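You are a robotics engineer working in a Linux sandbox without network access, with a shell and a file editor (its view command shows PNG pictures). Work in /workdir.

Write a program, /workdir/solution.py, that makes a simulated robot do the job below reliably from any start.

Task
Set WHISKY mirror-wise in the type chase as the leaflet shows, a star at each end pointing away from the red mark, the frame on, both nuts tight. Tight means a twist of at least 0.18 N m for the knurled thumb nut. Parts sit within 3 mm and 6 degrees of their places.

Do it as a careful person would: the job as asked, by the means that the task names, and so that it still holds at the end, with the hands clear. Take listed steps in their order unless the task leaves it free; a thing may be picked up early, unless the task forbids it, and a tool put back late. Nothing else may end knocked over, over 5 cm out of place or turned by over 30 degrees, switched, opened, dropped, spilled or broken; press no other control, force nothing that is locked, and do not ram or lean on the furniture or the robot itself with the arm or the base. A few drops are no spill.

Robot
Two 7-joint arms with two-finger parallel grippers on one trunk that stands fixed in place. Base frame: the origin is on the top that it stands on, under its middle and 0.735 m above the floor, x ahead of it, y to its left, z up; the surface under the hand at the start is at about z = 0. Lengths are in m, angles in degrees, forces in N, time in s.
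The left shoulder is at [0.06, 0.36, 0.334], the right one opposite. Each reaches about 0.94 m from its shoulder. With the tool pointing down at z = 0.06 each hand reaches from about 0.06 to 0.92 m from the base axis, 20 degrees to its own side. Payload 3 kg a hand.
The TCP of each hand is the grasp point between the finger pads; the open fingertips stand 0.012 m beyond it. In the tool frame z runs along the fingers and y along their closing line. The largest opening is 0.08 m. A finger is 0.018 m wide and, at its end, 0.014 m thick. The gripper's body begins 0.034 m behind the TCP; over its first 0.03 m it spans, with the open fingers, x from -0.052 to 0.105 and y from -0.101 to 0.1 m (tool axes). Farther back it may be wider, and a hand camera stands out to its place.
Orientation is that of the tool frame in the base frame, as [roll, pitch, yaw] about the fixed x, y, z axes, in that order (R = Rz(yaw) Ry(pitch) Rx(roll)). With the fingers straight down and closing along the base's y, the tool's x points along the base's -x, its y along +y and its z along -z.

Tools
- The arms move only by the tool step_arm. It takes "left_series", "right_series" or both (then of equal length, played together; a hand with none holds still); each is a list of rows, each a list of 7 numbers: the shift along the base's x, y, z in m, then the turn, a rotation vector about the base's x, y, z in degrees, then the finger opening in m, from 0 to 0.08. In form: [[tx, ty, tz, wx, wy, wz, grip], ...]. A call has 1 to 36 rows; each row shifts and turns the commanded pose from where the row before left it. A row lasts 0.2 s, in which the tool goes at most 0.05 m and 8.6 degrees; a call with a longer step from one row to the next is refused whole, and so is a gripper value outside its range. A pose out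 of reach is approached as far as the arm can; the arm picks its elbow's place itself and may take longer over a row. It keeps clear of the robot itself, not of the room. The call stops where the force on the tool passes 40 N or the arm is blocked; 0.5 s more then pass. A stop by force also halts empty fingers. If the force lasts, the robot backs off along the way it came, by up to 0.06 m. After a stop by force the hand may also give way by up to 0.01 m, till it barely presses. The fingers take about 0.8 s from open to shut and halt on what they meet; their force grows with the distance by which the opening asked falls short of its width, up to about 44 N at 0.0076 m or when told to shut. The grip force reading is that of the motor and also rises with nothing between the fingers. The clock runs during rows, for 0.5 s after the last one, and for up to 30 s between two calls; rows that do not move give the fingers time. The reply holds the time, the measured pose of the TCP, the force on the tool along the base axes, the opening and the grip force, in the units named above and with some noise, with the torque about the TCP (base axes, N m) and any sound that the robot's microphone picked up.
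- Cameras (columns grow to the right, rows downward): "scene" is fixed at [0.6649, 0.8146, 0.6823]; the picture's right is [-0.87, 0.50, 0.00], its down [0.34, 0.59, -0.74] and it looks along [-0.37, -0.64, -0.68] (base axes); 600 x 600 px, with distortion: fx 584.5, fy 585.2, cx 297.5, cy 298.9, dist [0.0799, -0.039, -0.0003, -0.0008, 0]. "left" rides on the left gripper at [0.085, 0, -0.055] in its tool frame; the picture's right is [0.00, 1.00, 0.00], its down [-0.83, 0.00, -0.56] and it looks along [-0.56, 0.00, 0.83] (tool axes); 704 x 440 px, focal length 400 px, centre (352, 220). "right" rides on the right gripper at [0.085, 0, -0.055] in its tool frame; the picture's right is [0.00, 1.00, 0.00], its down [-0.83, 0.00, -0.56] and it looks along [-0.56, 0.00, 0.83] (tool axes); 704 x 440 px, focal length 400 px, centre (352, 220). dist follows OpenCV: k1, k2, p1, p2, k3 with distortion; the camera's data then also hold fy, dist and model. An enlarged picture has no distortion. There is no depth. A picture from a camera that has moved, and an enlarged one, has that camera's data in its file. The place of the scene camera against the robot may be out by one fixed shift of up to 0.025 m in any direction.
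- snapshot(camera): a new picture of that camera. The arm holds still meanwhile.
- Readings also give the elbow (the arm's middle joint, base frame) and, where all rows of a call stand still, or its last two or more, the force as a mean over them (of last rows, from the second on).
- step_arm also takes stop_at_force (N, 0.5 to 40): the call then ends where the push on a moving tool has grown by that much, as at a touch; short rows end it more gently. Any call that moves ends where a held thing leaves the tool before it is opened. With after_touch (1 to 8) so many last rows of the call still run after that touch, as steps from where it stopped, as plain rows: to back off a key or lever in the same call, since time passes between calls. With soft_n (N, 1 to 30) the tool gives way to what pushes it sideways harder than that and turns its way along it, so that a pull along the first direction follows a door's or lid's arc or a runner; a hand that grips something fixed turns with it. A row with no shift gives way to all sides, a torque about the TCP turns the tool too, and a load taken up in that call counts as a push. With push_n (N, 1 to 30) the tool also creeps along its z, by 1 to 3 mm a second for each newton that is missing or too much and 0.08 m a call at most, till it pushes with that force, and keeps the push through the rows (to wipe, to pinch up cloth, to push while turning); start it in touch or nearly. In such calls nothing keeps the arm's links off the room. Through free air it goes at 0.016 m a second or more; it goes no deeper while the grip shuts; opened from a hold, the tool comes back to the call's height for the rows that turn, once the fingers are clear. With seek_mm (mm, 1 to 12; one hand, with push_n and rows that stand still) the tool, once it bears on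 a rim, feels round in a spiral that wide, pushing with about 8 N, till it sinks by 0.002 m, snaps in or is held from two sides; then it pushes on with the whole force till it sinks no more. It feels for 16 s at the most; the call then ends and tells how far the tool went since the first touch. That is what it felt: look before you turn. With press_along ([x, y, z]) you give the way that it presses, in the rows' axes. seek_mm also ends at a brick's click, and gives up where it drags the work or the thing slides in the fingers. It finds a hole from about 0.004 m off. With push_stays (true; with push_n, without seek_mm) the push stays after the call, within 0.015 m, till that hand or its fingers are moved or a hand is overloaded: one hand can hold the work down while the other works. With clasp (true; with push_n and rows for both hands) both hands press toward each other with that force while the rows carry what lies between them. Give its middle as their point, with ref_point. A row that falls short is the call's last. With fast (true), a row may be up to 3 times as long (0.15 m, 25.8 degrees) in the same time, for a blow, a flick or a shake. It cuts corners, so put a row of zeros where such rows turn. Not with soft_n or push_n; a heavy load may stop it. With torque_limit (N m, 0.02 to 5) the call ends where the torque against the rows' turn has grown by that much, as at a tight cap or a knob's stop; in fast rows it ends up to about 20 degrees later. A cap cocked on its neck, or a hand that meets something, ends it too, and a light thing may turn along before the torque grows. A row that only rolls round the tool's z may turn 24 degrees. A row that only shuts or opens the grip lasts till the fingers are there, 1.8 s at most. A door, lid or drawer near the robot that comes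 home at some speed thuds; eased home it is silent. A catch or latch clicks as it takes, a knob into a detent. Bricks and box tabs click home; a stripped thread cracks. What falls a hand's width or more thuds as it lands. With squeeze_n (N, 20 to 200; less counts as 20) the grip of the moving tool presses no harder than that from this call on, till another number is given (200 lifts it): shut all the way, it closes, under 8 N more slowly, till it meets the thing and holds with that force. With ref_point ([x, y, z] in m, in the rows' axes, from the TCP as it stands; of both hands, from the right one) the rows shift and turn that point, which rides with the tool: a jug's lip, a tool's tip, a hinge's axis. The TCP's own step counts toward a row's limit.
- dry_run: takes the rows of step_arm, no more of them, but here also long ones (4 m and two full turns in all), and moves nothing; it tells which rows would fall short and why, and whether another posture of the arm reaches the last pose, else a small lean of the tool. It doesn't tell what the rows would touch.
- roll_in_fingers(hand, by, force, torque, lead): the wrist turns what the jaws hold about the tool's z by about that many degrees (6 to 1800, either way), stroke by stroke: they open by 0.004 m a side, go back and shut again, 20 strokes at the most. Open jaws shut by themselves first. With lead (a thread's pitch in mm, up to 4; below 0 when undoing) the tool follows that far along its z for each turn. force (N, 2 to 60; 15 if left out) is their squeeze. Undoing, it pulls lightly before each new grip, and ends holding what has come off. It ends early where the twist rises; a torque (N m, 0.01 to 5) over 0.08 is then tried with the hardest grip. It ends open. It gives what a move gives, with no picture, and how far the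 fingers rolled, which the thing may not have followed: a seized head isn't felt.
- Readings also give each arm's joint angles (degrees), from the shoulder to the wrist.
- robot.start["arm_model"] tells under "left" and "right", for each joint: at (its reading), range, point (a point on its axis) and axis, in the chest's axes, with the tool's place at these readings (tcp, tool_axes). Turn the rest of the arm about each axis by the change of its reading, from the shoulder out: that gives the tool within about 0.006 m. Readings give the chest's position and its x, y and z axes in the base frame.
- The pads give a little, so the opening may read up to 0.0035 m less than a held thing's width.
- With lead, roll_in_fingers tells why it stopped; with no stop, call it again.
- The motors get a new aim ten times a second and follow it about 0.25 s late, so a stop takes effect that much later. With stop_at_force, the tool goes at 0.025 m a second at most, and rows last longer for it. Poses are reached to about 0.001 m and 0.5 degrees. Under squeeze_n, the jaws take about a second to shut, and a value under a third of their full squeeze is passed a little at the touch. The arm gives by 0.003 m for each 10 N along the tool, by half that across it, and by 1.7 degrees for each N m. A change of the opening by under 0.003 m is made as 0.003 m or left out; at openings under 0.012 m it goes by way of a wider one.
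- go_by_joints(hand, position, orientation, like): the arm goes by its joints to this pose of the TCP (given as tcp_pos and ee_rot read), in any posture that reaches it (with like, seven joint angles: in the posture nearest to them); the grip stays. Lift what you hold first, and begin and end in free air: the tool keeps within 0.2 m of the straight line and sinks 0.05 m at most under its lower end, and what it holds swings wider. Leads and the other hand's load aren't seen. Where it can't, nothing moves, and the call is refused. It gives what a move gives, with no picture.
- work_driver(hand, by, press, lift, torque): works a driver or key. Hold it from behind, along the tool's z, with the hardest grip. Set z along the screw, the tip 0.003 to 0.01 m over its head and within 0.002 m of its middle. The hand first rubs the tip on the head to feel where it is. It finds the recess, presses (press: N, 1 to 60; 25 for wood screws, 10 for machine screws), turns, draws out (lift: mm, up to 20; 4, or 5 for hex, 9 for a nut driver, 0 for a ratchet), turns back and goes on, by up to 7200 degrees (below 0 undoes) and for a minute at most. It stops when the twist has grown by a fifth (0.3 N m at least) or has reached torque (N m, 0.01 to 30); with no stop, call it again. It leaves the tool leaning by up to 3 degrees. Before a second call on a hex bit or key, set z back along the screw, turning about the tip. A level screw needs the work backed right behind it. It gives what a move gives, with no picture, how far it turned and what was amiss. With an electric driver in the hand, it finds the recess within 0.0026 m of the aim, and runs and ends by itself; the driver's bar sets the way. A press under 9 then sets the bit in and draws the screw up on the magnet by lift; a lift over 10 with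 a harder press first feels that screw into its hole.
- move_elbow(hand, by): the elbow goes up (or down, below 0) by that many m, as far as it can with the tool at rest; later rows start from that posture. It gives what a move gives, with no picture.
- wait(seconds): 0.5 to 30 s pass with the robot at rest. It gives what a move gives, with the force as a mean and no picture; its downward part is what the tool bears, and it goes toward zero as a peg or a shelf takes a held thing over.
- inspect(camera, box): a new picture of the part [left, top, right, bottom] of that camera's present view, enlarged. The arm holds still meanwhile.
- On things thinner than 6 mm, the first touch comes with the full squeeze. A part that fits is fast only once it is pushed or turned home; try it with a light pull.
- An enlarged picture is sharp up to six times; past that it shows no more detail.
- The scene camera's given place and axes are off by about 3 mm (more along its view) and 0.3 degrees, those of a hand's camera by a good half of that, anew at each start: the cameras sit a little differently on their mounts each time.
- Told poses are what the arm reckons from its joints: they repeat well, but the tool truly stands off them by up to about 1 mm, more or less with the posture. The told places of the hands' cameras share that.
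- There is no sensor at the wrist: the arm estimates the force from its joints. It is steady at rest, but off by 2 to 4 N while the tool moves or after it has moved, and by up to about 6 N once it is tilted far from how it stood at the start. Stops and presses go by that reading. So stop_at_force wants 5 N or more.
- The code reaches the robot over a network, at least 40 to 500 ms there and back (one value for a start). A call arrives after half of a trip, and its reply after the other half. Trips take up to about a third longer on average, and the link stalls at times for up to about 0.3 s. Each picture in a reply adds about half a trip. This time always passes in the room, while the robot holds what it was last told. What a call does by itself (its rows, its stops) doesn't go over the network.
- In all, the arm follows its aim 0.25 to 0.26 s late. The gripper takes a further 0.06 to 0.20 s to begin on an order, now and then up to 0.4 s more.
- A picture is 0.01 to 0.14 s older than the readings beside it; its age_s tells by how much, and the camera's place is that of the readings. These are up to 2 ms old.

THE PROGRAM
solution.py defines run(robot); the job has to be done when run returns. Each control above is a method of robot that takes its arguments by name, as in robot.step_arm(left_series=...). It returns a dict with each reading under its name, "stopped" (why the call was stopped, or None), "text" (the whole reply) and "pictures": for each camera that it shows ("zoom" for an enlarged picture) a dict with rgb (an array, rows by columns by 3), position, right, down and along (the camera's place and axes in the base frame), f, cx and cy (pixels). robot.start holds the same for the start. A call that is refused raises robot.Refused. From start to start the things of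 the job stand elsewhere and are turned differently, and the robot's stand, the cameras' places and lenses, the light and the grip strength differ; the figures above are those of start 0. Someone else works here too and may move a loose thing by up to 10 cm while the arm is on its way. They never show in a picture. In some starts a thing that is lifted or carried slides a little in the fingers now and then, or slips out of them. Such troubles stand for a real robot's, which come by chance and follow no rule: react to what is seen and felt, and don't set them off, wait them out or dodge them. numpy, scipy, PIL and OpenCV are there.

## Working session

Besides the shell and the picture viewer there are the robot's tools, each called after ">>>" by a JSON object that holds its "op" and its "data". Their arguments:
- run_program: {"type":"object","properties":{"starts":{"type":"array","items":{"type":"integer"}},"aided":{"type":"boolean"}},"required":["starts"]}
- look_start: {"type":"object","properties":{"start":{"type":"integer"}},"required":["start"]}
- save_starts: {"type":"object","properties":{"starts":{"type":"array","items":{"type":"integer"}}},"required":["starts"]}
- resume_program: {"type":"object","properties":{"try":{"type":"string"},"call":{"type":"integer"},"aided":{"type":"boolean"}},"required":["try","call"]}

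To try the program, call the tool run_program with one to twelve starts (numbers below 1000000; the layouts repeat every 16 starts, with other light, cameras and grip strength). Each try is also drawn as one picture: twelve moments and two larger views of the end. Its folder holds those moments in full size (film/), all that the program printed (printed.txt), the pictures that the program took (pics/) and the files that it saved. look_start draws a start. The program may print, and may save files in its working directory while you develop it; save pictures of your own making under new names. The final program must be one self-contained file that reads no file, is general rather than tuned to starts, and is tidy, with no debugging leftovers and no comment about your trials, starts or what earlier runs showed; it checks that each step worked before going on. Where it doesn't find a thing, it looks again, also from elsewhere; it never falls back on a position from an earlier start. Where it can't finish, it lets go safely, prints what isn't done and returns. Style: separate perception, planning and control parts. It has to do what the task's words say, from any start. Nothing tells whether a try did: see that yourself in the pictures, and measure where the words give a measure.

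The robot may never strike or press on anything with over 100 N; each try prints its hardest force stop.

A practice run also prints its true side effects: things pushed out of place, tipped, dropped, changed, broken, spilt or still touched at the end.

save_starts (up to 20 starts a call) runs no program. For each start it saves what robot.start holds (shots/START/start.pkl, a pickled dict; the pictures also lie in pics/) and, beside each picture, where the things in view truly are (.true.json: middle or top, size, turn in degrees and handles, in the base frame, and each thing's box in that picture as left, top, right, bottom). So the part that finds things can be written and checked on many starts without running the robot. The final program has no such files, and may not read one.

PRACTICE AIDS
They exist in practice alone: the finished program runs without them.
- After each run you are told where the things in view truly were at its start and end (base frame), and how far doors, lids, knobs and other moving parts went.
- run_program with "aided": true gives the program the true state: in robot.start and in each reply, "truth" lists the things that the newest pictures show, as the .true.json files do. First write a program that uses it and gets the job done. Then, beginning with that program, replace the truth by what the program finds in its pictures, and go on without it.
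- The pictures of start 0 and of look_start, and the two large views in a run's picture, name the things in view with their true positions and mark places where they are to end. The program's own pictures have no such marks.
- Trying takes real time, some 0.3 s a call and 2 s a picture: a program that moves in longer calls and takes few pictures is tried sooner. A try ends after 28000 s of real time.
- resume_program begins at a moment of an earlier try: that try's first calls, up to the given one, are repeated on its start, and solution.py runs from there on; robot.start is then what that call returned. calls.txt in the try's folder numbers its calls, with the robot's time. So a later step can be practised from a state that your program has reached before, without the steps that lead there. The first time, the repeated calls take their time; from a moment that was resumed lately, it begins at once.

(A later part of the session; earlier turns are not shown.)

>>> {"op": "run_program", "data": {"starts": [121,122,123,124,125,126,127,128,129,130,131,132]}}

```text
start 121: the program ran to its end; ended at 1179 s after 587 calls; force stops 0; side effects: none; picture: runs/055_start121/film.png
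truly, at the start (base frame, m): steel type chase middle [0.359, 0.189, 0.022], turned -135.0 degrees; brass letter y type middle [0.159, 0.226, 0.019], turned 9.0 degrees; brass letter k type middle [0.4, 0.407, 0.019], turned 68.0 degrees; brass letter s type middle [0.252, 0.318, 0.019], turned 73.0 degrees; brass letter i type middle [0.311, 0.395, 0.019], turned -12.0 degrees; brass letter h type middle [0.222, 0.051, 0.019], turned -43.0 degrees; brass letter w type middle [0.282, 0.274, 0.019], turned -25.0 degrees; brass star type middle [0.303, 0.474, 0.019], turned 79.0 degrees; orange clamp frame middle [0.481, 0.171, 0.018], turned -132.0 degrees; knurled thumb nut middle [0.356, 0.064, 0.007], turned -146.0 degrees; knurled thumb nut middle [0.322, -0.053, 0.007], turned 108.0 degrees; strap stamp leaflet middle [0.601, 0.035, 0.133], turned -140.0 degrees; frame rest middle [0.481, 0.171, 0.007], turned -132.0 degrees
truly, at the end (base frame, m): steel type chase middle [0.358, 0.189, 0.022], turned -135.0 degrees; brass star type middle [0.297, 0.144, 0.029], turned -135.0 degrees; brass letter y type middle [0.388, 0.233, 0.029], turned -135.0 degrees; brass letter k type middle [0.372, 0.219, 0.029], turned -135.0 degrees; brass letter s type middle [0.359, 0.205, 0.029], turned 45.0 degrees; brass letter i type middle [0.348, 0.194, 0.029], turned -135.0 degrees; brass letter h type middle [0.334, 0.181, 0.029], turned 45.0 degrees; brass letter w type middle [0.315, 0.162, 0.029], turned -135.0 degrees; brass star type middle [0.404, 0.25, 0.029], turned -135.0 degrees; orange clamp frame middle [0.35, 0.196, 0.026], turned 44.0 degrees; knurled thumb nut middle [0.27, 0.117, 0.037], turned -1.0 degrees; knurled thumb nut middle [0.43, 0.276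, 0.037], turned -153.0 degrees
Setback: the star is not where it was.
Done: the line is set, the frame is on and both nuts are tight.

start 122: the program ran to its end; ended at 1029 s after 490 calls; force stops 0; side effects: none; picture: runs/055_start122/film.png
truly, at the start (base frame, m): steel type chase middle [0.414, 0.23, 0.022], turned -133.0 degrees; brass star type middle [0.279, 0.381, 0.019], turned -140.0 degrees; brass letter y type middle [0.273, 0.22, 0.019], turned 42.0 degrees; brass letter k type middle [0.516, 0.378, 0.019], turned -84.0 degrees; brass letter s type middle [0.251, 0.273, 0.019], turned 135.0 degrees; brass letter i type middle [0.353, 0.348, 0.019], turned -125.0 degrees; brass letter h type middle [0.248, 0.071, 0.019], turned -85.0 degrees; brass letter w type middle [0.332, 0.279, 0.019], turned -154.0 degrees; brass star type middle [0.352, 0.405, 0.019], turned 32.0 degrees; orange clamp frame middle [0.502, 0.18, 0.018], turned -135.0 degrees; knurled thumb nut middle [0.357, 0.058, 0.007], turned 154.0 degrees; knurled thumb nut middle [0.311, -0.018, 0.007], turned 163.0 degrees; strap stamp leaflet middle [0.617, 0.038, 0.133], turned -128.0 degrees; frame rest middle [0.502, 0.18, 0.007], turned -135.0 degrees; small carton of rivets middle [0.472, -0.249, 0.025], turned -131.0 degrees
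truly, at the end (base frame, m): steel type chase middle [0.413, 0.231, 0.022], turned -133.0 degrees; brass star type middle [0.354, 0.183, 0.029], turned -133.0 degrees; brass letter y type middle [0.441, 0.277, 0.029], turned -133.0 degrees; brass letter k type middle [0.427, 0.261, 0.029], turned -133.0 degrees; brass letter s type middle [0.414, 0.247, 0.029], turned -133.0 degrees; brass letter i type middle [0.403, 0.236, 0.029], turned 47.0 degrees; brass letter h type middle [0.39, 0.222, 0.029], turned -133.0 degrees; brass letter w type middle [0.372, 0.202, 0.029], turned -133.0 degrees; brass star type middle [0.456, 0.293, 0.029], turned -133.0 degrees; orange clamp frame middle [0.405, 0.238, 0.026], turned 47.0 degrees; knurled thumb nut middle [0.328, 0.155, 0.037], turned -24.0 degrees; knurled thumb nut middle [0.482, 0.321, 0.037], turned 120.0 degrees
Done: the line is set, the frame is on and both nuts are tight.

start 123: the program ran to its end; ended at 1128 s after 500 calls; force stops 0; side effects: none; picture: runs/055_start123/film.png
truly, at the start (base frame, m): steel type chase middle [0.386, 0.2, 0.022], turned -134.0 degrees; brass star type middle [0.212, 0.212, 0.019], turned 27.0 degrees; brass letter y type middle [0.237, 0.339, 0.019], turned -138.0 degrees; brass letter k type middle [0.394, 0.479, 0.019], turned 102.0 degrees; brass letter s type middle [0.297, 0.284, 0.019], turned 126.0 degrees; brass letter i type middle [0.373, 0.358, 0.019], turned 106.0 degrees; brass letter h type middle [0.21, 0.29, 0.019], turned -29.0 degrees; brass letter w type middle [0.271, 0.378, 0.019], turned -38.0 degrees; brass star type middle [0.338, 0.422, 0.019], turned -171.0 degrees; orange clamp frame middle [0.525,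 0.186, 0.018], turned -123.0 degrees; knurled thumb nut middle [0.326, -0.035, 0.007], turned -147.0 degrees; knurled thumb nut middle [0.238, 0.1, 0.007], turned -72.0 degrees; strap stamp leaflet middle [0.608, 0.034, 0.133], turned -135.0 degrees; frame rest middle [0.525, 0.186, 0.007], turned -123.0 degrees
truly, at the end (base frame, m): steel type chase middle [0.383, 0.201, 0.022], turned -134.0 degrees; brass star type middle [0.322, 0.154, 0.029], turned -134.0 degrees; brass letter y type middle [0.411, 0.246, 0.029], turned -134.0 degrees; brass letter k type middle [0.397, 0.231, 0.029], turned -134.0 degrees; brass letter s type middle [0.384, 0.217, 0.029], turned -134.0 degrees; brass letter i type middle [0.373, 0.206, 0.029], turned -134.0 degrees; brass letter h type middle [0.359, 0.192, 0.029], turned 46.0 degrees; brass letter w type middle [0.341, 0.173, 0.029], turned -134.0 degrees; brass star type middle [0.427, 0.262, 0.029], turned -134.0 degrees; orange clamp frame middle [0.375, 0.207, 0.026], turned -134.0 degrees; knurled thumb nut middle [0.454, 0.289, 0.037], turned 61.0 degrees; knurled thumb nut middle [0.296, 0.127, 0.037], turned 137.0 degrees
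Done: the line is set, the frame is on and both nuts are tight.

start 124: the program ran to its end; ended at 1126 s after 506 calls; force stops 0; side effects: none; picture: runs/055_start124/film.png
truly, at the start (base frame, m): steel type chase middle [0.381, 0.245, 0.022], turned -135.0 degrees; brass star type middle [0.272, 0.289, 0.019], turned 27.0 degrees; brass letter y type middle [0.258, 0.237, 0.019], turned -40.0 degrees; brass letter k type middle [0.539, 0.387, 0.019], turned 114.0 degrees; brass letter i type middle [0.36, 0.372, 0.019], turned -102.0 degrees; brass letter h type middle [0.256, 0.119, 0.019], turned 30.0 degrees; brass letter w type middle [0.343, 0.319, 0.019], turned -159.0 degrees; brass star type middle [0.35, 0.479, 0.019], turned -105.0 degrees; orange clamp frame middle [0.56, 0.26, 0.018], turned -121.0 degrees; knurled thumb nut middle [0.344, 0.027, 0.007], turned 150.0 degrees; knurled thumb nut middle [0.174, 0.116, 0.007], turned 176.0 degrees; strap stamp leaflet middle [0.639, 0.075, 0.133], turned -132.0 degrees; frame rest middle [0.56, 0.26, 0.007], turned -121.0 degrees
truly, at the end (base frame, m): steel type chase middle [0.379, 0.245, 0.022], turned -135.0 degrees; brass star type middle [0.318, 0.199, 0.029], turned -135.0 degrees; brass letter y type middle [0.408, 0.29, 0.029], turned -135.0 degrees; brass letter k type middle [0.393, 0.276, 0.029], turned -135.0 degrees; brass letter s type middle [0.38, 0.262, 0.029], turned 45.0 degrees; brass letter i type middle [0.369, 0.251, 0.029], turned 45.0 degrees; brass letter h type middle [0.355, 0.237, 0.029], turned -135.0 degrees; brass letter w type middle [0.337, 0.218, 0.029], turned -135.0 degrees; brass star type middle [0.424, 0.306, 0.029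], turned -135.0 degrees; orange clamp frame middle [0.371, 0.253, 0.026], turned 45.0 degrees; knurled thumb nut middle [0.45, 0.333, 0.037], turned 120.0 degrees; knurled thumb nut middle [0.291, 0.173, 0.037], turned 39.0 degrees
Done: the line is set, the frame is on and both nuts are tight.

start 125: the program ran to its end; ended at 1163 s after 519 calls; force stops 0; side effects: none; picture: runs/055_start125/film.png
truly, at the start (base frame, m): steel type chase middle [0.359, 0.189, 0.022], turned -135.0 degrees; brass star type middle [0.204, 0.189, 0.019], turned -110.0 degrees; brass letter y type middle [0.186, 0.095, 0.019], turned 88.0 degrees; brass letter k type middle [0.423, 0.413, 0.019], turned -112.0 degrees; brass letter s type middle [0.318, 0.27, 0.019], turned 31.0 degrees; brass letter i type middle [0.235, 0.266, 0.019], turned 47.0 degrees; brass letter h type middle [0.078, 0.161, 0.019], turned -179.0 degrees; brass letter w type middle [0.347, 0.388, 0.019], turned 0.0 degrees; brass star type middle [0.404, 0.35, 0.019], turned -116.0 degrees; orange clamp frame middle [0.492, 0.17, 0.018], turned -133.0 degrees; knurled thumb nut middle [0.339, 0.023, 0.007], turned 137.0 degrees; knurled thumb nut middle [0.229, -0.015, 0.007], turned 102.0 degrees; strap stamp leaflet middle [0.621, 0.004, 0.133], turned -136.0 degrees; frame rest middle [0.492, 0.17, 0.007], turned -133.0 degrees
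truly, at the end (base frame, m): steel type chase middle [0.36, 0.189, 0.022], turned -135.0 degrees; brass star type middle [0.3, 0.143, 0.029], turned -135.0 degrees; brass letter y type middle [0.39, 0.235, 0.029], turned -135.0 degrees; brass letter k type middle [0.374, 0.22, 0.029], turned -135.0 degrees; brass letter s type middle [0.361, 0.206, 0.029], turned -135.0 degrees; brass letter i type middle [0.35, 0.195, 0.029], turned 45.0 degrees; brass letter h type middle [0.336, 0.181, 0.029], turned -135.0 degrees; brass letter w type middle [0.318, 0.162, 0.029], turned -135.0 degrees; brass star type middle [0.405, 0.25, 0.029], turned -135.0 degrees; orange clamp frame middle [0.353, 0.197, 0.026], turned 45.0 degrees; knurled thumb nut middle [0.273, 0.117, 0.037], turned -47.0 degrees; knurled thumb nut middle [0.432, 0.277, 0.037], turned 72.0 degrees
Setback: the fingers did not get the K.
Done: the line is set, the frame is on and both nuts are tight.

start 126: the program ran to its end; ended at 1082 s after 521 calls; force stops 0; side effects: none; picture: runs/055_start126/film.png
truly, at the start (base frame, m): steel type chase middle [0.358, 0.187, 0.022], turned -132.0 degrees; brass star type middle [0.189, 0.172, 0.019], turned -109.0 degrees; brass letter y type middle [0.248, 0.2, 0.019], turned -136.0 degrees; brass letter k type middle [0.466, 0.374, 0.019], turned 15.0 degrees; brass letter s type middle [0.186, 0.092, 0.019], turned -28.0 degrees; brass letter i type middle [0.299, 0.278, 0.019], turned 7.0 degrees; brass letter h type middle [0.096, 0.135, 0.019], turned 62.0 degrees; brass letter w type middle [0.236, 0.295, 0.019], turned 109.0 degrees; brass star type middle [0.403, 0.409, 0.019], turned 41.0 degrees; orange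 clamp frame middle [0.533, 0.19, 0.018], turned -127.0 degrees; knurled thumb nut middle [0.302, -0.051, 0.007], turned -139.0 degrees; knurled thumb nut middle [0.369, -0.034, 0.007], turned 166.0 degrees; strap stamp leaflet middle [0.611, 0.0, 0.133], turned -135.0 degrees; frame rest middle [0.533, 0.19, 0.007], turned -127.0 degrees
truly, at the end (base frame, m): steel type chase middle [0.359, 0.188, 0.022], turned -132.0 degrees; brass star type middle [0.3, 0.14, 0.029], turned -132.0 degrees; brass letter y type middle [0.386, 0.235, 0.029], turned -132.0 degrees; brass letter k type middle [0.372, 0.219, 0.029], turned -132.0 degrees; brass letter s type middle [0.359, 0.205, 0.029], turned 48.0 degrees; brass letter i type middle [0.349, 0.193, 0.029], turned -132.0 degrees; brass letter h type middle [0.336, 0.179, 0.029], turned 48.0 degrees; brass letter w type middle [0.318, 0.159, 0.029], turned -132.0 degrees; brass star type middle [0.401, 0.251, 0.029], turned -132.0 degrees; orange clamp frame middle [0.351, 0.194, 0.026], turned 48.0 degrees; knurled thumb nut middle [0.275, 0.112, 0.037], turned 37.0 degrees; knurled thumb nut middle [0.426, 0.279, 0.037], turned 26.0 degrees
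Setback: the frame does not sit in its place.
Done: the line is set, the frame is on and both nuts are tight.

start 127: the program ran to its end; ended at 1349 s after 543 calls; force stops 0; side effects: none; picture: runs/055_start127/film.png
truly, at the start (base frame, m): steel type chase middle [0.413, 0.268, 0.022], turned -137.0 degrees; brass star type middle [0.246, 0.394, 0.019], turned -18.0 degrees; brass letter y type middle [0.246, 0.239, 0.019], turned 56.0 degrees; brass letter k type middle [0.428, 0.573, 0.019], turned -162.0 degrees; brass letter s type middle [0.303, 0.301, 0.019], turned -32.0 degrees; brass letter i type middle [0.305, 0.377, 0.019], turned 134.0 degrees; brass letter h type middle [0.234, 0.126, 0.019], turned 7.0 degrees; brass letter w type middle [0.355, 0.355, 0.019], turned 4.0 degrees; brass star type middle [0.344, 0.49, 0.019], turned -21.0 degrees; orange clamp frame middle [0.507, 0.224, 0.018], turned -138.0 degrees; knurled thumb nut middle [0.407, 0.079, 0.007], turned -120.0 degrees; knurled thumb nut middle [0.305, 0.095, 0.007], turned 177.0 degrees; strap stamp leaflet middle [0.636, 0.063, 0.133], turned -143.0 degrees; frame rest middle [0.507, 0.224, 0.007], turned -138.0 degrees; small carton of rivets middle [0.472, -0.249, 0.025], turned -131.0 degrees; small carton of burrs middle [0.417, -0.304, 0.033], turned -136.0 degrees
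truly, at the end (base frame, m): steel type chase middle [0.415, 0.268, 0.022], turned -136.0 degrees; brass star type middle [0.353, 0.224, 0.029], turned -137.0 degrees; brass letter y type middle [0.446, 0.312, 0.029], turned -136.0 degrees; brass letter k type middle [0.43, 0.298, 0.029], turned -136.0 degrees; brass letter s type middle [0.417, 0.284, 0.029], turned 44.0 degrees; brass letter i type middle [0.405, 0.274, 0.029], turned -137.0 degrees; brass letter h type middle [0.391, 0.26, 0.029], turned -137.0 degrees; brass letter w type middle [0.372, 0.242, 0.029], turned -137.0 degrees; brass star type middle [0.462, 0.327, 0.029], turned -136.0 degrees; orange clamp frame middle [0.408, 0.275, 0.026], turned 44.0 degrees; knurled thumb nut middle [0.489, 0.354, 0.037], turned -1.0 degrees; knurled thumb nut middle [0.326, 0.198, 0.037], turned 6.0 degrees
Setback: the I has slid in the fingers.
Done: the line is set, the frame is on and both nuts are tight.

start 128: the program ran to its end; ended at 1477 s after 782 calls; force stops 0; side effects: none; picture: runs/055_start128/film.png
truly, at the start (base frame, m): steel type chase middle [0.4, 0.236, 0.022], turned -135.0 degrees; brass star type middle [0.216, 0.296, 0.019], turned -71.0 degrees; brass letter y type middle [0.117, 0.186, 0.019], turned 133.0 degrees; brass letter k type middle [0.464, 0.443, 0.019], turned 121.0 degrees; brass letter s type middle [0.276, 0.395, 0.019], turned -97.0 degrees; brass letter i type middle [0.388, 0.353, 0.019], turned -64.0 degrees; brass letter h type middle [0.256, 0.22, 0.019], turned 142.0 degrees; brass letter w type middle [0.305, 0.305, 0.019], turned 180.0 degrees; brass star type middle [0.423, 0.412, 0.019], turned -149.0 degrees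; orange clamp frame middle [0.493, 0.205, 0.018], turned -135.0 degrees; knurled thumb nut middle [0.314, 0.041, 0.007], turned -155.0 degrees; knurled thumb nut middle [0.209, 0.161, 0.007], turned 80.0 degrees; strap stamp leaflet middle [0.595, 0.035, 0.133], turned -142.0 degrees; frame rest middle [0.493, 0.205, 0.007], turned -135.0 degrees
truly, at the end (base frame, m): steel type chase middle [0.397, 0.237, 0.022], turned -135.0 degrees; brass star type middle [0.337, 0.191, 0.029], turned -135.0 degrees; brass letter y type middle [0.427, 0.282, 0.029], turned -135.0 degrees; brass letter k type middle [0.412, 0.267, 0.029], turned -135.0 degrees; brass letter s type middle [0.398, 0.253, 0.029], turned -135.0 degrees; brass letter i type middle [0.387, 0.243, 0.029], turned 45.0 degrees; brass letter h type middle [0.374, 0.229, 0.029], turned -135.0 degrees; brass letter w type middle [0.355, 0.21, 0.029], turned -135.0 degrees; brass star type middle [0.442, 0.298, 0.029], turned -135.0 degrees; orange clamp frame middle [0.39, 0.244, 0.026], turned -135.0 degrees; knurled thumb nut middle [0.469, 0.325, 0.037], turned 174.0 degrees; knurled thumb nut middle [0.31, 0.165, 0.037], turned -56.0 degrees
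Setback: the S slipped out of the fingers.
Setback: the K slipped out of the fingers.
Done: the line is set, the frame is on and both nuts are tight.

start 129: the program ran to its end; ended at 1182 s after 532 calls; force stops 0; side effects: none; picture: runs/055_start129/film.png
truly, at the start (base frame, m): steel type chase middle [0.466, 0.295, 0.022], turned -135.0 degrees; brass star type middle [0.276, 0.34, 0.019], turned -99.0 degrees; brass letter y type middle [0.29, 0.236, 0.019], turned -129.0 degrees; brass letter k type middle [0.66, 0.487, 0.019], turned -132.0 degrees; brass letter s type middle [0.381, 0.332, 0.019], turned 126.0 degrees; brass letter i type middle [0.485, 0.523, 0.019], turned 15.0 degrees; brass letter h type middle [0.285, 0.177, 0.019], turned -56.0 degrees; brass letter w type middle [0.405, 0.398, 0.019], turned -29.0 degrees; brass star type middle [0.5, 0.438, 0.019], turned 162.0 degrees; orange clamp frame middle [0.604, 0.272, 0.018], turned -136.0 degrees; knurled thumb nut middle [0.352, 0.174, 0.007], turned -46.0 degrees; knurled thumb nut middle [0.356, 0.109, 0.007], turned -162.0 degrees; strap stamp leaflet middle [0.701, 0.123, 0.133], turned -131.0 degrees; small carton of rivets middle [0.543, -0.178, 0.025], turned -131.0 degrees; small carton of burrs middle [0.488, -0.234, 0.033], turned -136.0 degrees; frame rest middle [0.604, 0.272, 0.007], turned -136.0 degrees
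truly, at the end (base frame, m): steel type chase middle [0.463, 0.296, 0.022], turned -134.0 degrees; brass star type middle [0.402, 0.25, 0.029], turned -134.0 degrees; brass letter y type middle [0.491, 0.341, 0.029], turned -134.0 degrees; brass letter k type middle [0.477, 0.326, 0.029], turned -134.0 degrees; brass letter s type middle [0.464, 0.312, 0.029], turned -134.0 degrees; brass letter i type middle [0.453, 0.301, 0.029], turned -134.0 degrees; brass letter h type middle [0.439, 0.287, 0.029], turned 46.0 degrees; brass letter w type middle [0.421, 0.268, 0.029], turned -134.0 degrees; brass star type middle [0.506, 0.357, 0.029], turned -134.0 degrees; orange clamp frame middle [0.455, 0.303, 0.026], turned 46.0 degrees; knurled thumb nut middle [0.376, 0.222, 0.037], turned 139.0 degrees; knurled thumb nut middle [0.533, 0.385, 0.037], turned -43.0 degrees
Setback: the star slipped out of the fingers.
Setback: the fingers did not get the nut.
Done: the line is set, the frame is on and both nuts are tight.

start 130: the program ran to its end; ended at 1206 s after 561 calls; force stops 0; side effects: none; picture: runs/055_start130/film.png
truly, at the start (base frame, m): steel type chase middle [0.395, 0.224, 0.022], turned -135.0 degrees; brass star type middle [0.333, 0.262, 0.019], turned -145.0 degrees; brass letter y type middle [0.192, 0.146, 0.019], turned 129.0 degrees; brass letter k type middle [0.405, 0.38, 0.019], turned -121.0 degrees; brass letter s type middle [0.271, 0.205, 0.019], turned -42.0 degrees; brass letter i type middle [0.34, 0.356, 0.019], turned 105.0 degrees; brass letter h type middle [0.187, 0.287, 0.019], turned -78.0 degrees; brass letter w type middle [0.269, 0.288, 0.019], turned -41.0 degrees; brass star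 type middle [0.521, 0.442, 0.019], turned -47.0 degrees; orange clamp frame middle [0.505, 0.155, 0.018], turned -128.0 degrees; knurled thumb nut middle [0.318, 0.007, 0.007], turned 13.0 degrees; knurled thumb nut middle [0.35, 0.043, 0.007], turned 134.0 degrees; strap stamp leaflet middle [0.634, 0.035, 0.133], turned -132.0 degrees; frame rest middle [0.505, 0.155, 0.007], turned -128.0 degrees
truly, at the end (base frame, m): steel type chase middle [0.396, 0.223, 0.022], turned -135.0 degrees; brass star type middle [0.441, 0.284, 0.029], turned -135.0 degrees; brass letter y type middle [0.425, 0.268, 0.029], turned -135.0 degrees; brass letter k type middle [0.41, 0.253, 0.029], turned -135.0 degrees; brass letter s type middle [0.397, 0.24, 0.029], turned 45.0 degrees; brass letter i type middle [0.386, 0.228, 0.029], turned -135.0 degrees; brass letter h type middle [0.372, 0.215, 0.029], turned -135.0 degrees; brass letter w type middle [0.354, 0.196, 0.029], turned -135.0 degrees; brass star type middle [0.335, 0.177, 0.029], turned -135.0 degrees; orange clamp frame middle [0.388, 0.23, 0.026], turned -135.0 degrees; knurled thumb nut middle [0.467, 0.311, 0.037], turned -63.0 degrees; knurled thumb nut middle [0.309, 0.151, 0.037], turned -70.0 degrees
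Setback: the fingers did not get the K.
Done: the line is set, the frame is on and both nuts are tight.

start 131: the program ran to its end; ended at 1450 s after 629 calls; force stops 0; side effects: none; picture: runs/055_start131/film.png
truly, at the start (base frame, m): steel type chase middle [0.423, 0.307, 0.022], turned -130.0 degrees; brass star type middle [0.321, 0.325, 0.019], turned 4.0 degrees; brass letter k type middle [0.585, 0.524, 0.019], turned 146.0 degrees; brass letter s type middle [0.395, 0.402, 0.019], turned 66.0 degrees; brass letter i type middle [0.457, 0.476, 0.019], turned -123.0 degrees; brass letter h type middle [0.328, 0.078, 0.019], turned -61.0 degrees; brass letter w type middle [0.398, 0.483, 0.019], turned 51.0 degrees; brass star type middle [0.526, 0.556, 0.019], turned 90.0 degrees; orange clamp frame middle [0.602, 0.298, 0.018], turned -118.0 degrees; knurled thumb nut middle [0.477, 0.168, 0.007], turned 47.0 degrees; knurled thumb nut middle [0.385, 0.044, 0.007], turned -171.0 degrees; strap stamp leaflet middle [0.705, 0.103, 0.133], turned -137.0 degrees; frame rest middle [0.602, 0.298, 0.007], turned -118.0 degrees; small carton of rivets middle [0.543, -0.178, 0.025], turned -131.0 degrees; small carton of burrs middle [0.488, -0.234, 0.033], turned -136.0 degrees
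truly, at the end (base frame, m): steel type chase middle [0.424, 0.306, 0.022], turned -130.0 degrees; brass star type middle [0.367, 0.255, 0.029], turned -130.0 degrees; brass letter y type middle [0.449, 0.353, 0.029], turned -130.0 degrees; brass letter k type middle [0.436, 0.337, 0.029], turned -130.0 degrees; brass letter s type middle [0.423, 0.323, 0.029], turned 50.0 degrees; brass letter i type middle [0.413, 0.31, 0.029], turned -130.0 degrees; brass letter h type middle [0.401, 0.296, 0.029], turned -130.0 degrees; brass letter w type middle [0.384, 0.275, 0.029], turned -130.0 degrees; brass star type middle [0.463, 0.37, 0.029], turned -130.0 degrees; orange clamp frame middle [0.415, 0.312, 0.026], turned 50.0 degrees; knurled thumb nut middle [0.343, 0.226, 0.037], turned -179.0 degrees; knurled thumb nut middle [0.488, 0.4, 0.037], turned -46.0 degrees
Setback: the S slipped out of the fingers.
Setback: the star slipped out of the fingers.
Done: the line is set, the frame is on and both nuts are tight.

start 132: the program ran to its end; ended at 1808 s after 846 calls; force stops 0; side effects: none; picture: runs/055_start132/film.png
truly, at the start (base frame, m): steel type chase middle [0.423, 0.261, 0.022], turned -138.0 degrees; brass star type middle [0.269, 0.26, 0.019], turned 14.0 degrees; brass letter y type middle [0.189, 0.287, 0.019], turned 105.0 degrees; brass letter k type middle [0.445, 0.406, 0.019], turned 171.0 degrees; brass letter s type middle [0.253, 0.407, 0.019], turned 65.0 degrees; brass letter i type middle [0.229, 0.363, 0.019], turned -24.0 degrees; brass letter h type middle [0.118, 0.206, 0.019], turned -152.0 degrees; brass letter w type middle [0.37, 0.435, 0.019], turned 45.0 degrees; brass star type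 middle [0.327, 0.529, 0.019], turned -173.0 degrees; orange clamp frame middle [0.497, 0.177, 0.018], turned -139.0 degrees; knurled thumb nut middle [0.356, 0.071, 0.007], turned 9.0 degrees; knurled thumb nut middle [0.226, 0.169, 0.007], turned 22.0 degrees; strap stamp leaflet middle [0.602, 0.008, 0.133], turned -137.0 degrees; frame rest middle [0.497, 0.177, 0.007], turned -139.0 degrees
truly, at the end (base frame, m): steel type chase middle [0.421, 0.262, 0.022], turned -137.0 degrees; brass star type middle [0.358, 0.219, 0.029], turned -138.0 degrees; brass letter y type middle [0.452, 0.305, 0.029], turned -138.0 degrees; brass letter k type middle [0.437, 0.291, 0.029], turned -138.0 degrees; brass letter s type middle [0.422, 0.278, 0.029], turned 42.0 degrees; brass letter i type middle [0.411, 0.268, 0.029], turned 42.0 degrees; brass letter h type middle [0.397, 0.255, 0.029], turned -138.0 degrees; brass letter w type middle [0.377, 0.237, 0.029], turned -138.0 degrees; brass star type middle [0.469, 0.32, 0.029], turned -138.0 degrees; orange clamp frame middle [0.413, 0.269, 0.026], turned 42.0 degrees; knurled thumb nut middle [0.496, 0.346, 0.037], turned 152.0 degrees; knurled thumb nut middle [0.33, 0.194, 0.037], turned 126.0 degrees
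Setback: the S slipped out of the fingers.
Setback: the S slipped out of the fingers.
Setback: the Y slipped out of the fingers.
Setback: the star slipped out of the fingers.
Done: the line is set, the frame is on and both nuts are tight.
```

```bash
cd /workdir; cat > tmp/end055.txt <<'E'
121 358 189 -135|297 144 -135,315 162 -135,334 181 45,348 194 -135,359 205 45,372 219 -135,388 233 -135,404 250 -135,350 196 44,270 117 0,430 276 0
122 413 231 -133|354 183 -133,372 202 -133,390 222 -133,403 236 47,414 247 -133,427 261 -133,441 277 -133,456 293 -133,405 238 47,328 155 0,482 321 0
123 383 201 -134|322 154 -134,341 173 -134,359 192 46,373 206 -134,384 217 -134,397 231 -134,411 246 -134,427 262 -134,375 207 -134,296 127 0,454 289 0
124 379 245 -135|318 199 -135,337 218 -135,355 237 -135,369 251 45,380 262 45,393 276 -135,408 290 -135,424 306 -135,371 253 45,291 173 0,450 333 0
125 360 189 -135|300 143 -135,318 162 -135,336 181 -135,350 195 45,361 206 -135,374 220 -135,390 235 -135,405 250 -135,353 197 45,273 117 0,432 277 0
126 359 188 -132|300 140 -132,318 159 -132,336 179 48,349 193 -132,359 205 48,372 219 -132,386 235 -132,401 251 -132,351 194 48,275 112 0,426 279 0
127 415 268 -136|353 224 -137,372 242 -137,391 260 -137,405 274 -137,417 284 44,430 298 -136,446 312 -136,462 327 -136,408 275 44,326 198 0,489 354 0
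128 397 237 -135|337 191 -135,355 210 -135,374 229 -135,387 243 45,398 253 -135,412 267 -135,427 282 -135,442 298 -135,390 244 -135,310 165 0,469 325 0
129 463 296 -134|402 250 -134,421 268 -134,439 287 46,453 301 -134,464 312 -134,477 326 -134,491 341 -134,506 357 -134,455 303 46,376 222 0,533 385 0
130 396 223 -135|335 177 -135,354 196 -135,372 215 -135,386 228 -135,397 240 45,410 253 -135,425 268 -135,441 284 -135,388 230 -135,309 151 0,467 311 0
131 424 306 -130|367 255 -130,384 275 -130,401 296 -130,413 310 -130,423 323 50,436 337 -130,449 353 -130,463 370 -130,415 312 50,343 226 0,488 400 0
132 421 262 -137|358 219 -138,377 237 -138,397 255 -138,411 268 42,422 278 42,437 291 -138,452 305 -138,469 320 -138,413 269 42,330 194 0,496 346 0
E
python3 tmp/fin.py 055; grep -n "PERIOD" solution.py | head; for s in 121 122 123 124 125 126 127 128 129 130 131 132; do echo "== $s"; cat runs/055_start$s/printed.txt; done; cat runs/054_start120/printed.txt
```

```text
121 worst offset 1.5 mm, worst turn 1 deg
122 worst offset 1.3 mm, worst turn 0 deg
123 worst offset 1.6 mm, worst turn 0 deg
124 worst offset 1.3 mm, worst turn 0 deg
125 worst offset 1.3 mm, worst turn 0 deg
126 worst offset 1.2 mm, worst turn 0 deg
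127 worst offset 1.2 mm, worst turn 1 deg
128 worst offset 1.2 mm, worst turn 0 deg
129 worst offset 1.6 mm, worst turn 0 deg
130 worst offset 1.5 mm, worst turn 0 deg
131 worst offset 1.6 mm, worst turn 0 deg
132 worst offset 1.6 mm, worst turn 1 deg
12
46:PERIOD = {"H": 180, "I": 180, "S": 180, "frame": 180, "nut": 15}
180:    return [part.pose @ pose_of(yaw=yaw) for yaw in range(0, 360, PERIOD.get(part.kind, 360))]
588:        for yaw in range(0, PERIOD.get(kind, 360), 6):
== 121
Setback: the star is not where it was.
Done: the line is set, the frame is on and both nuts are tight.
== 122
Done: the line is set, the frame is on and both nuts are tight.
== 123
Done: the line is set, the frame is on and both nuts are tight.
== 124
Done: the line is set, the frame is on and both nuts are tight.
== 125
Setback: the fingers did not get the K.
Done: the line is set, the frame is on and both nuts are tight.
== 126
Setback: the frame does not sit in its place.
Done: the line is set, the frame is on and both nuts are tight.
== 127
Setback: the I has slid in the fingers.
Done: the line is set, the frame is on and both nuts are tight.
== 128
Setback: the S slipped out of the fingers.
Setback: the K slipped out of the fingers.
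Done: the line is set, the frame is on and both nuts are tight.
== 129
Setback: the star slipped out of the fingers.
Setback: the fingers did not get the nut.
Done: the line is set, the frame is on and both nuts are tight.
== 130
Setback: the fingers did not get the K.
Done: the line is set, the frame is on and both nuts are tight.
== 131
Setback: the S slipped out of the fingers.
Setback: the star slipped out of the fingers.
Done: the line is set, the frame is on and both nuts are tight.
== 132
Setback: the S slipped out of the fingers.
Setback: the S slipped out of the fingers.
Setback: the Y slipped out of the fingers.
Setback: the star slipped out of the fingers.
Done: the line is set, the frame is on and both nuts are tight.
Setback: the nut slipped out of the fingers.
Setback: the nut slipped out of the fingers.
Setback: the nut slipped out of the fingers.
Done: the line is set, the frame is on and both nuts are tight.
```

View /workdir/runs/055_start132/film.png

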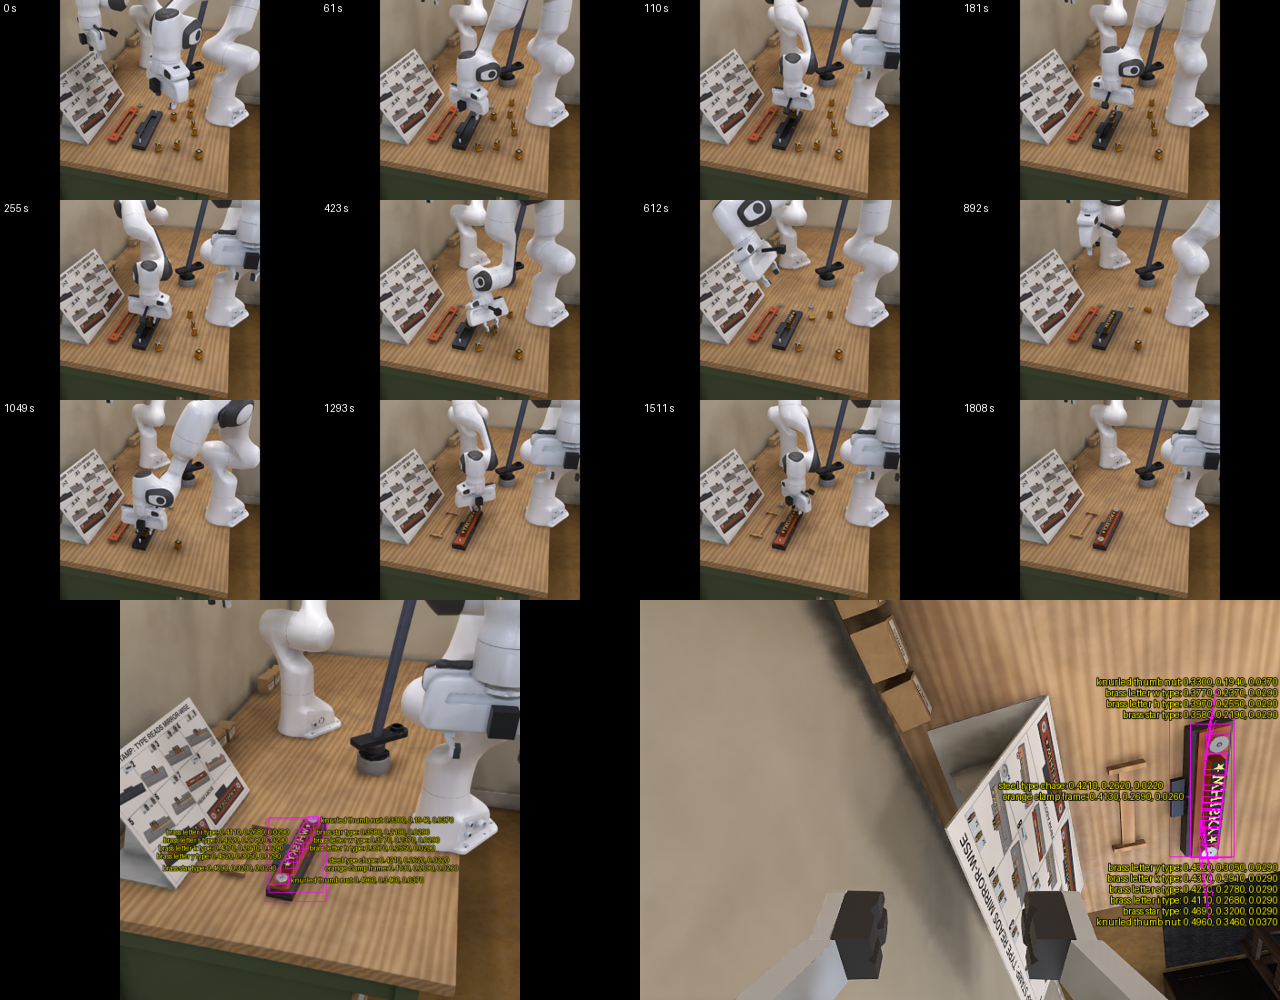

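```bash
cd /workdir; grep -n -i -E "TIGHT|torque" solution.py | head -40; grep -n -i -E "roll_in|torque" runs/055_start132/calls.txt | cut -c1-260 | tail -14; md5sum solution.py runs/055_start132/solution.py runs/054_start109/solution.py; grep -n -E "open\(|imread|imwrite|pickle|truth" solution.py; cat runs/054_start1*/printed.txt runs/055_start1*/printed.txt | sed -E 's/the (star|nut|[A-Z]) /the X /; s/the (star|nut|[A-Z])\./the X./' | sort | uniq -c; grep -l "slipped out" runs/05[45]_start1*/printed.txt | wc -l
```

```text
1:"""Set WHISKY mirror-wise in the type chase, put the frame on and tighten both nuts.
1739:    def twist(self, angle, pace, torque, sink=0.0):
1741:        return bool(self.send(roll_steps(-angle, pace, sink) + [STILL], torque_limit=torque))
1750:    def tighten(self, angle, torque):
1751:        """Turn with the hardest grip and end open; the answer is whether the torque was reached."""
1752:        reply = self.robot.roll_in_fingers(hand=self.side, by=angle, force=60, torque=torque,
1756:        return "torque asked" in (reply["stopped"] or "")
1797:TIGHT, FIRM = 0.2, 0.35    # N m: the twist that a nut must bear, and the one that it is then given
2181:    def tighten_nut(self):
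2182:        """Run the newest nut down, and tighten it with the hardest grip."""
2192:        def stroke(torque):
2194:            return hand.tighten(STROKE - 5, torque)
2196:        tight = any(stroke(TIGHT) for _ in range(14))
2197:        tight = stroke(FIRM) or stroke(FIRM) or tight
2198:        if not tight or self.face_nut(nut) > 1.5:
2199:            self.doubts.append("a nut may not be tight")
2257:            steps += [(f"tightening part {count}", self.tighten_nut)] * (part.kind == "nut")
2267:              "Done: the line is set, the frame is on and both nuts are tight.")
717:717 1430.3 s roll_in_fingers
719:719 1441.0 s roll_in_fingers
721:721 1451.6 s roll_in_fingers
723:723 1462.3 s roll_in_fingers
725:725 1480.5 s roll_in_fingers
727:727 1499.6 s roll_in_fingers
729:729 1510.9 s roll_in_fingers
830:830 1750.9 s roll_in_fingers
832:832 1767.8 s roll_in_fingers
834:834 1779.5 s roll_in_fingers
836:836 1792.5 s roll_in_fingers
b70bf1e8c662be797d6489fb977f5c41  solution.py
b70bf1e8c662be797d6489fb977f5c41  runs/055_start132/solution.py
b70bf1e8c662be797d6489fb977f5c41  runs/054_start109/solution.py
1727:    def open(self, opening):
1967:            hand.open(grip.opening)
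2001:        hand.open(hand.width + 16)
2050:        hand.open(hand.width + 14)
2143:                hand.open(NUT_OPENING)
2174:            hand.open(NUT_OPENING)
2229:        self.hand.open(max(self.hand.opening, self.hand.width + 8))
     24 Done: the line is set, the frame is on and both nuts are tight.
      1 Setback: the X has slid in the fingers.
      3 Setback: the X is not where it was.
     18 Setback: the X slipped out of the fingers.
      3 Setback: the fingers did not get the X.
      1 Setback: the frame does not sit in its place.
8
```

View /workdir/tmp/o.png

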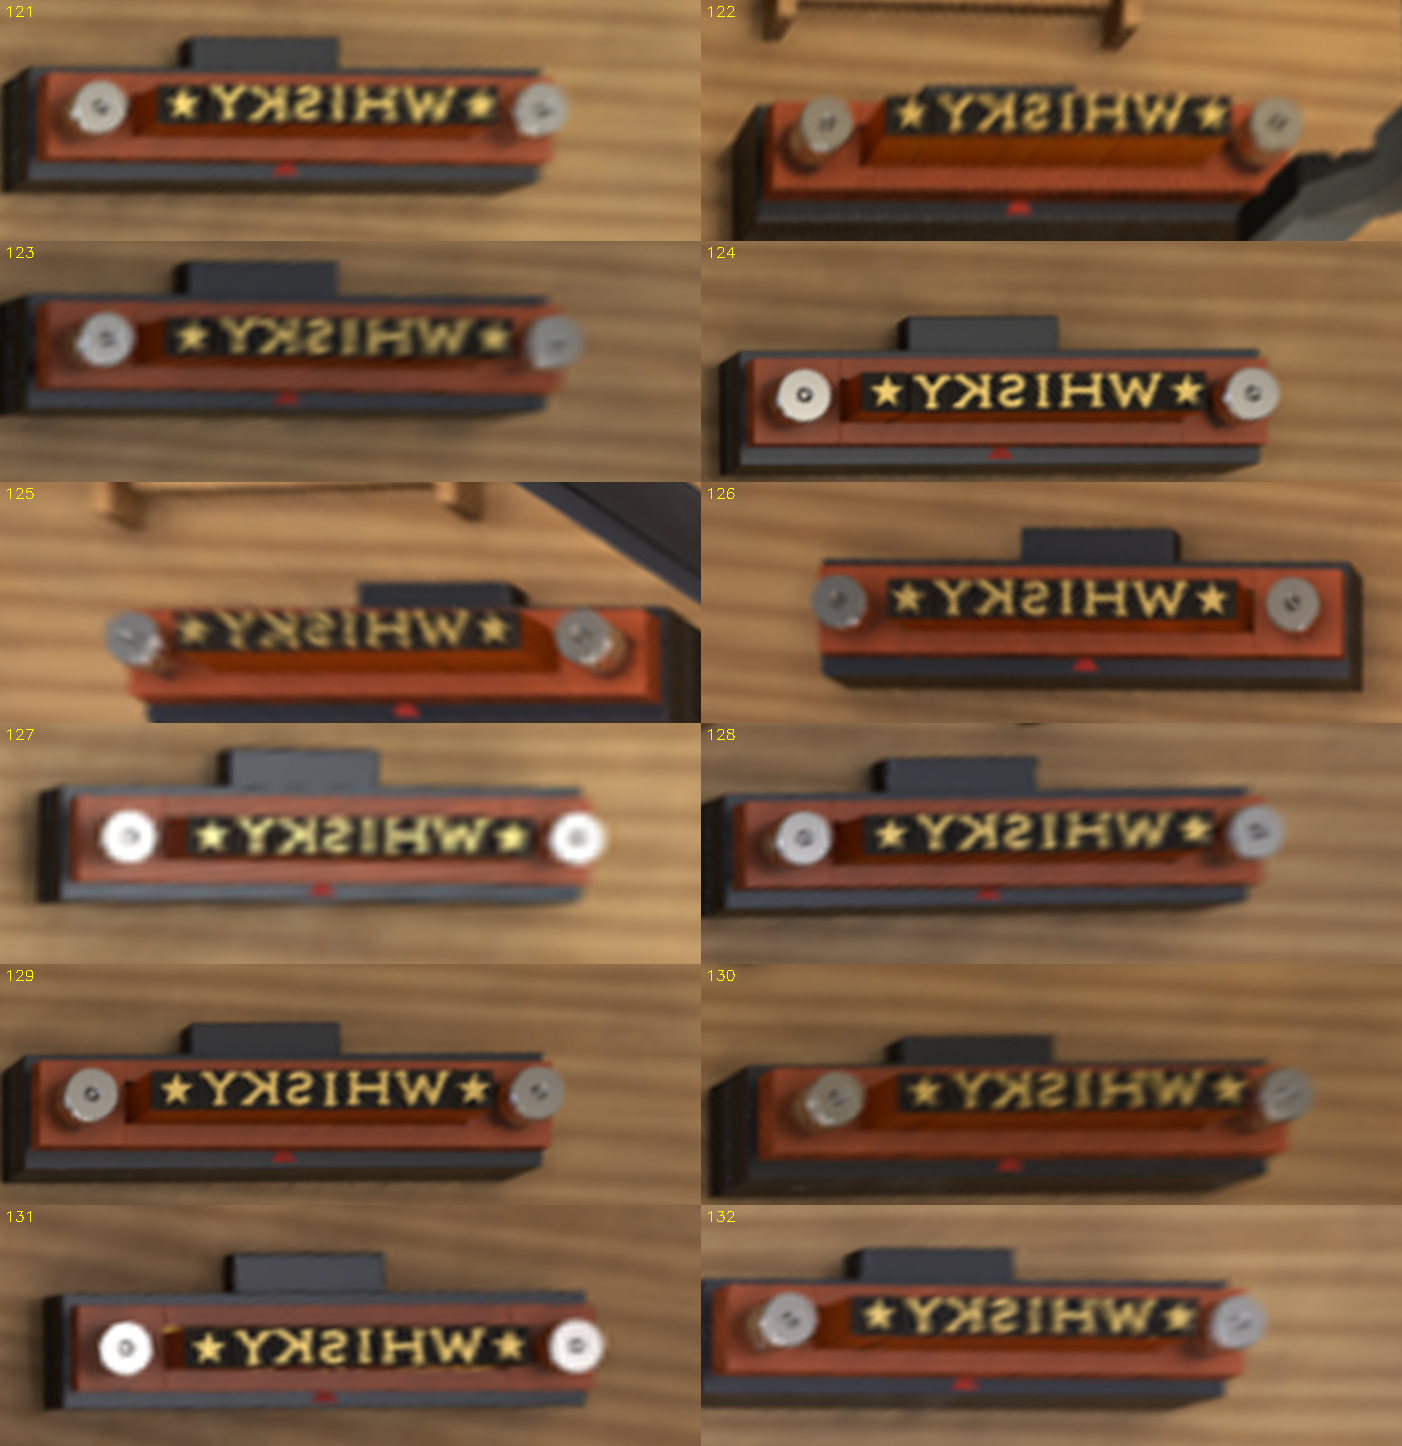

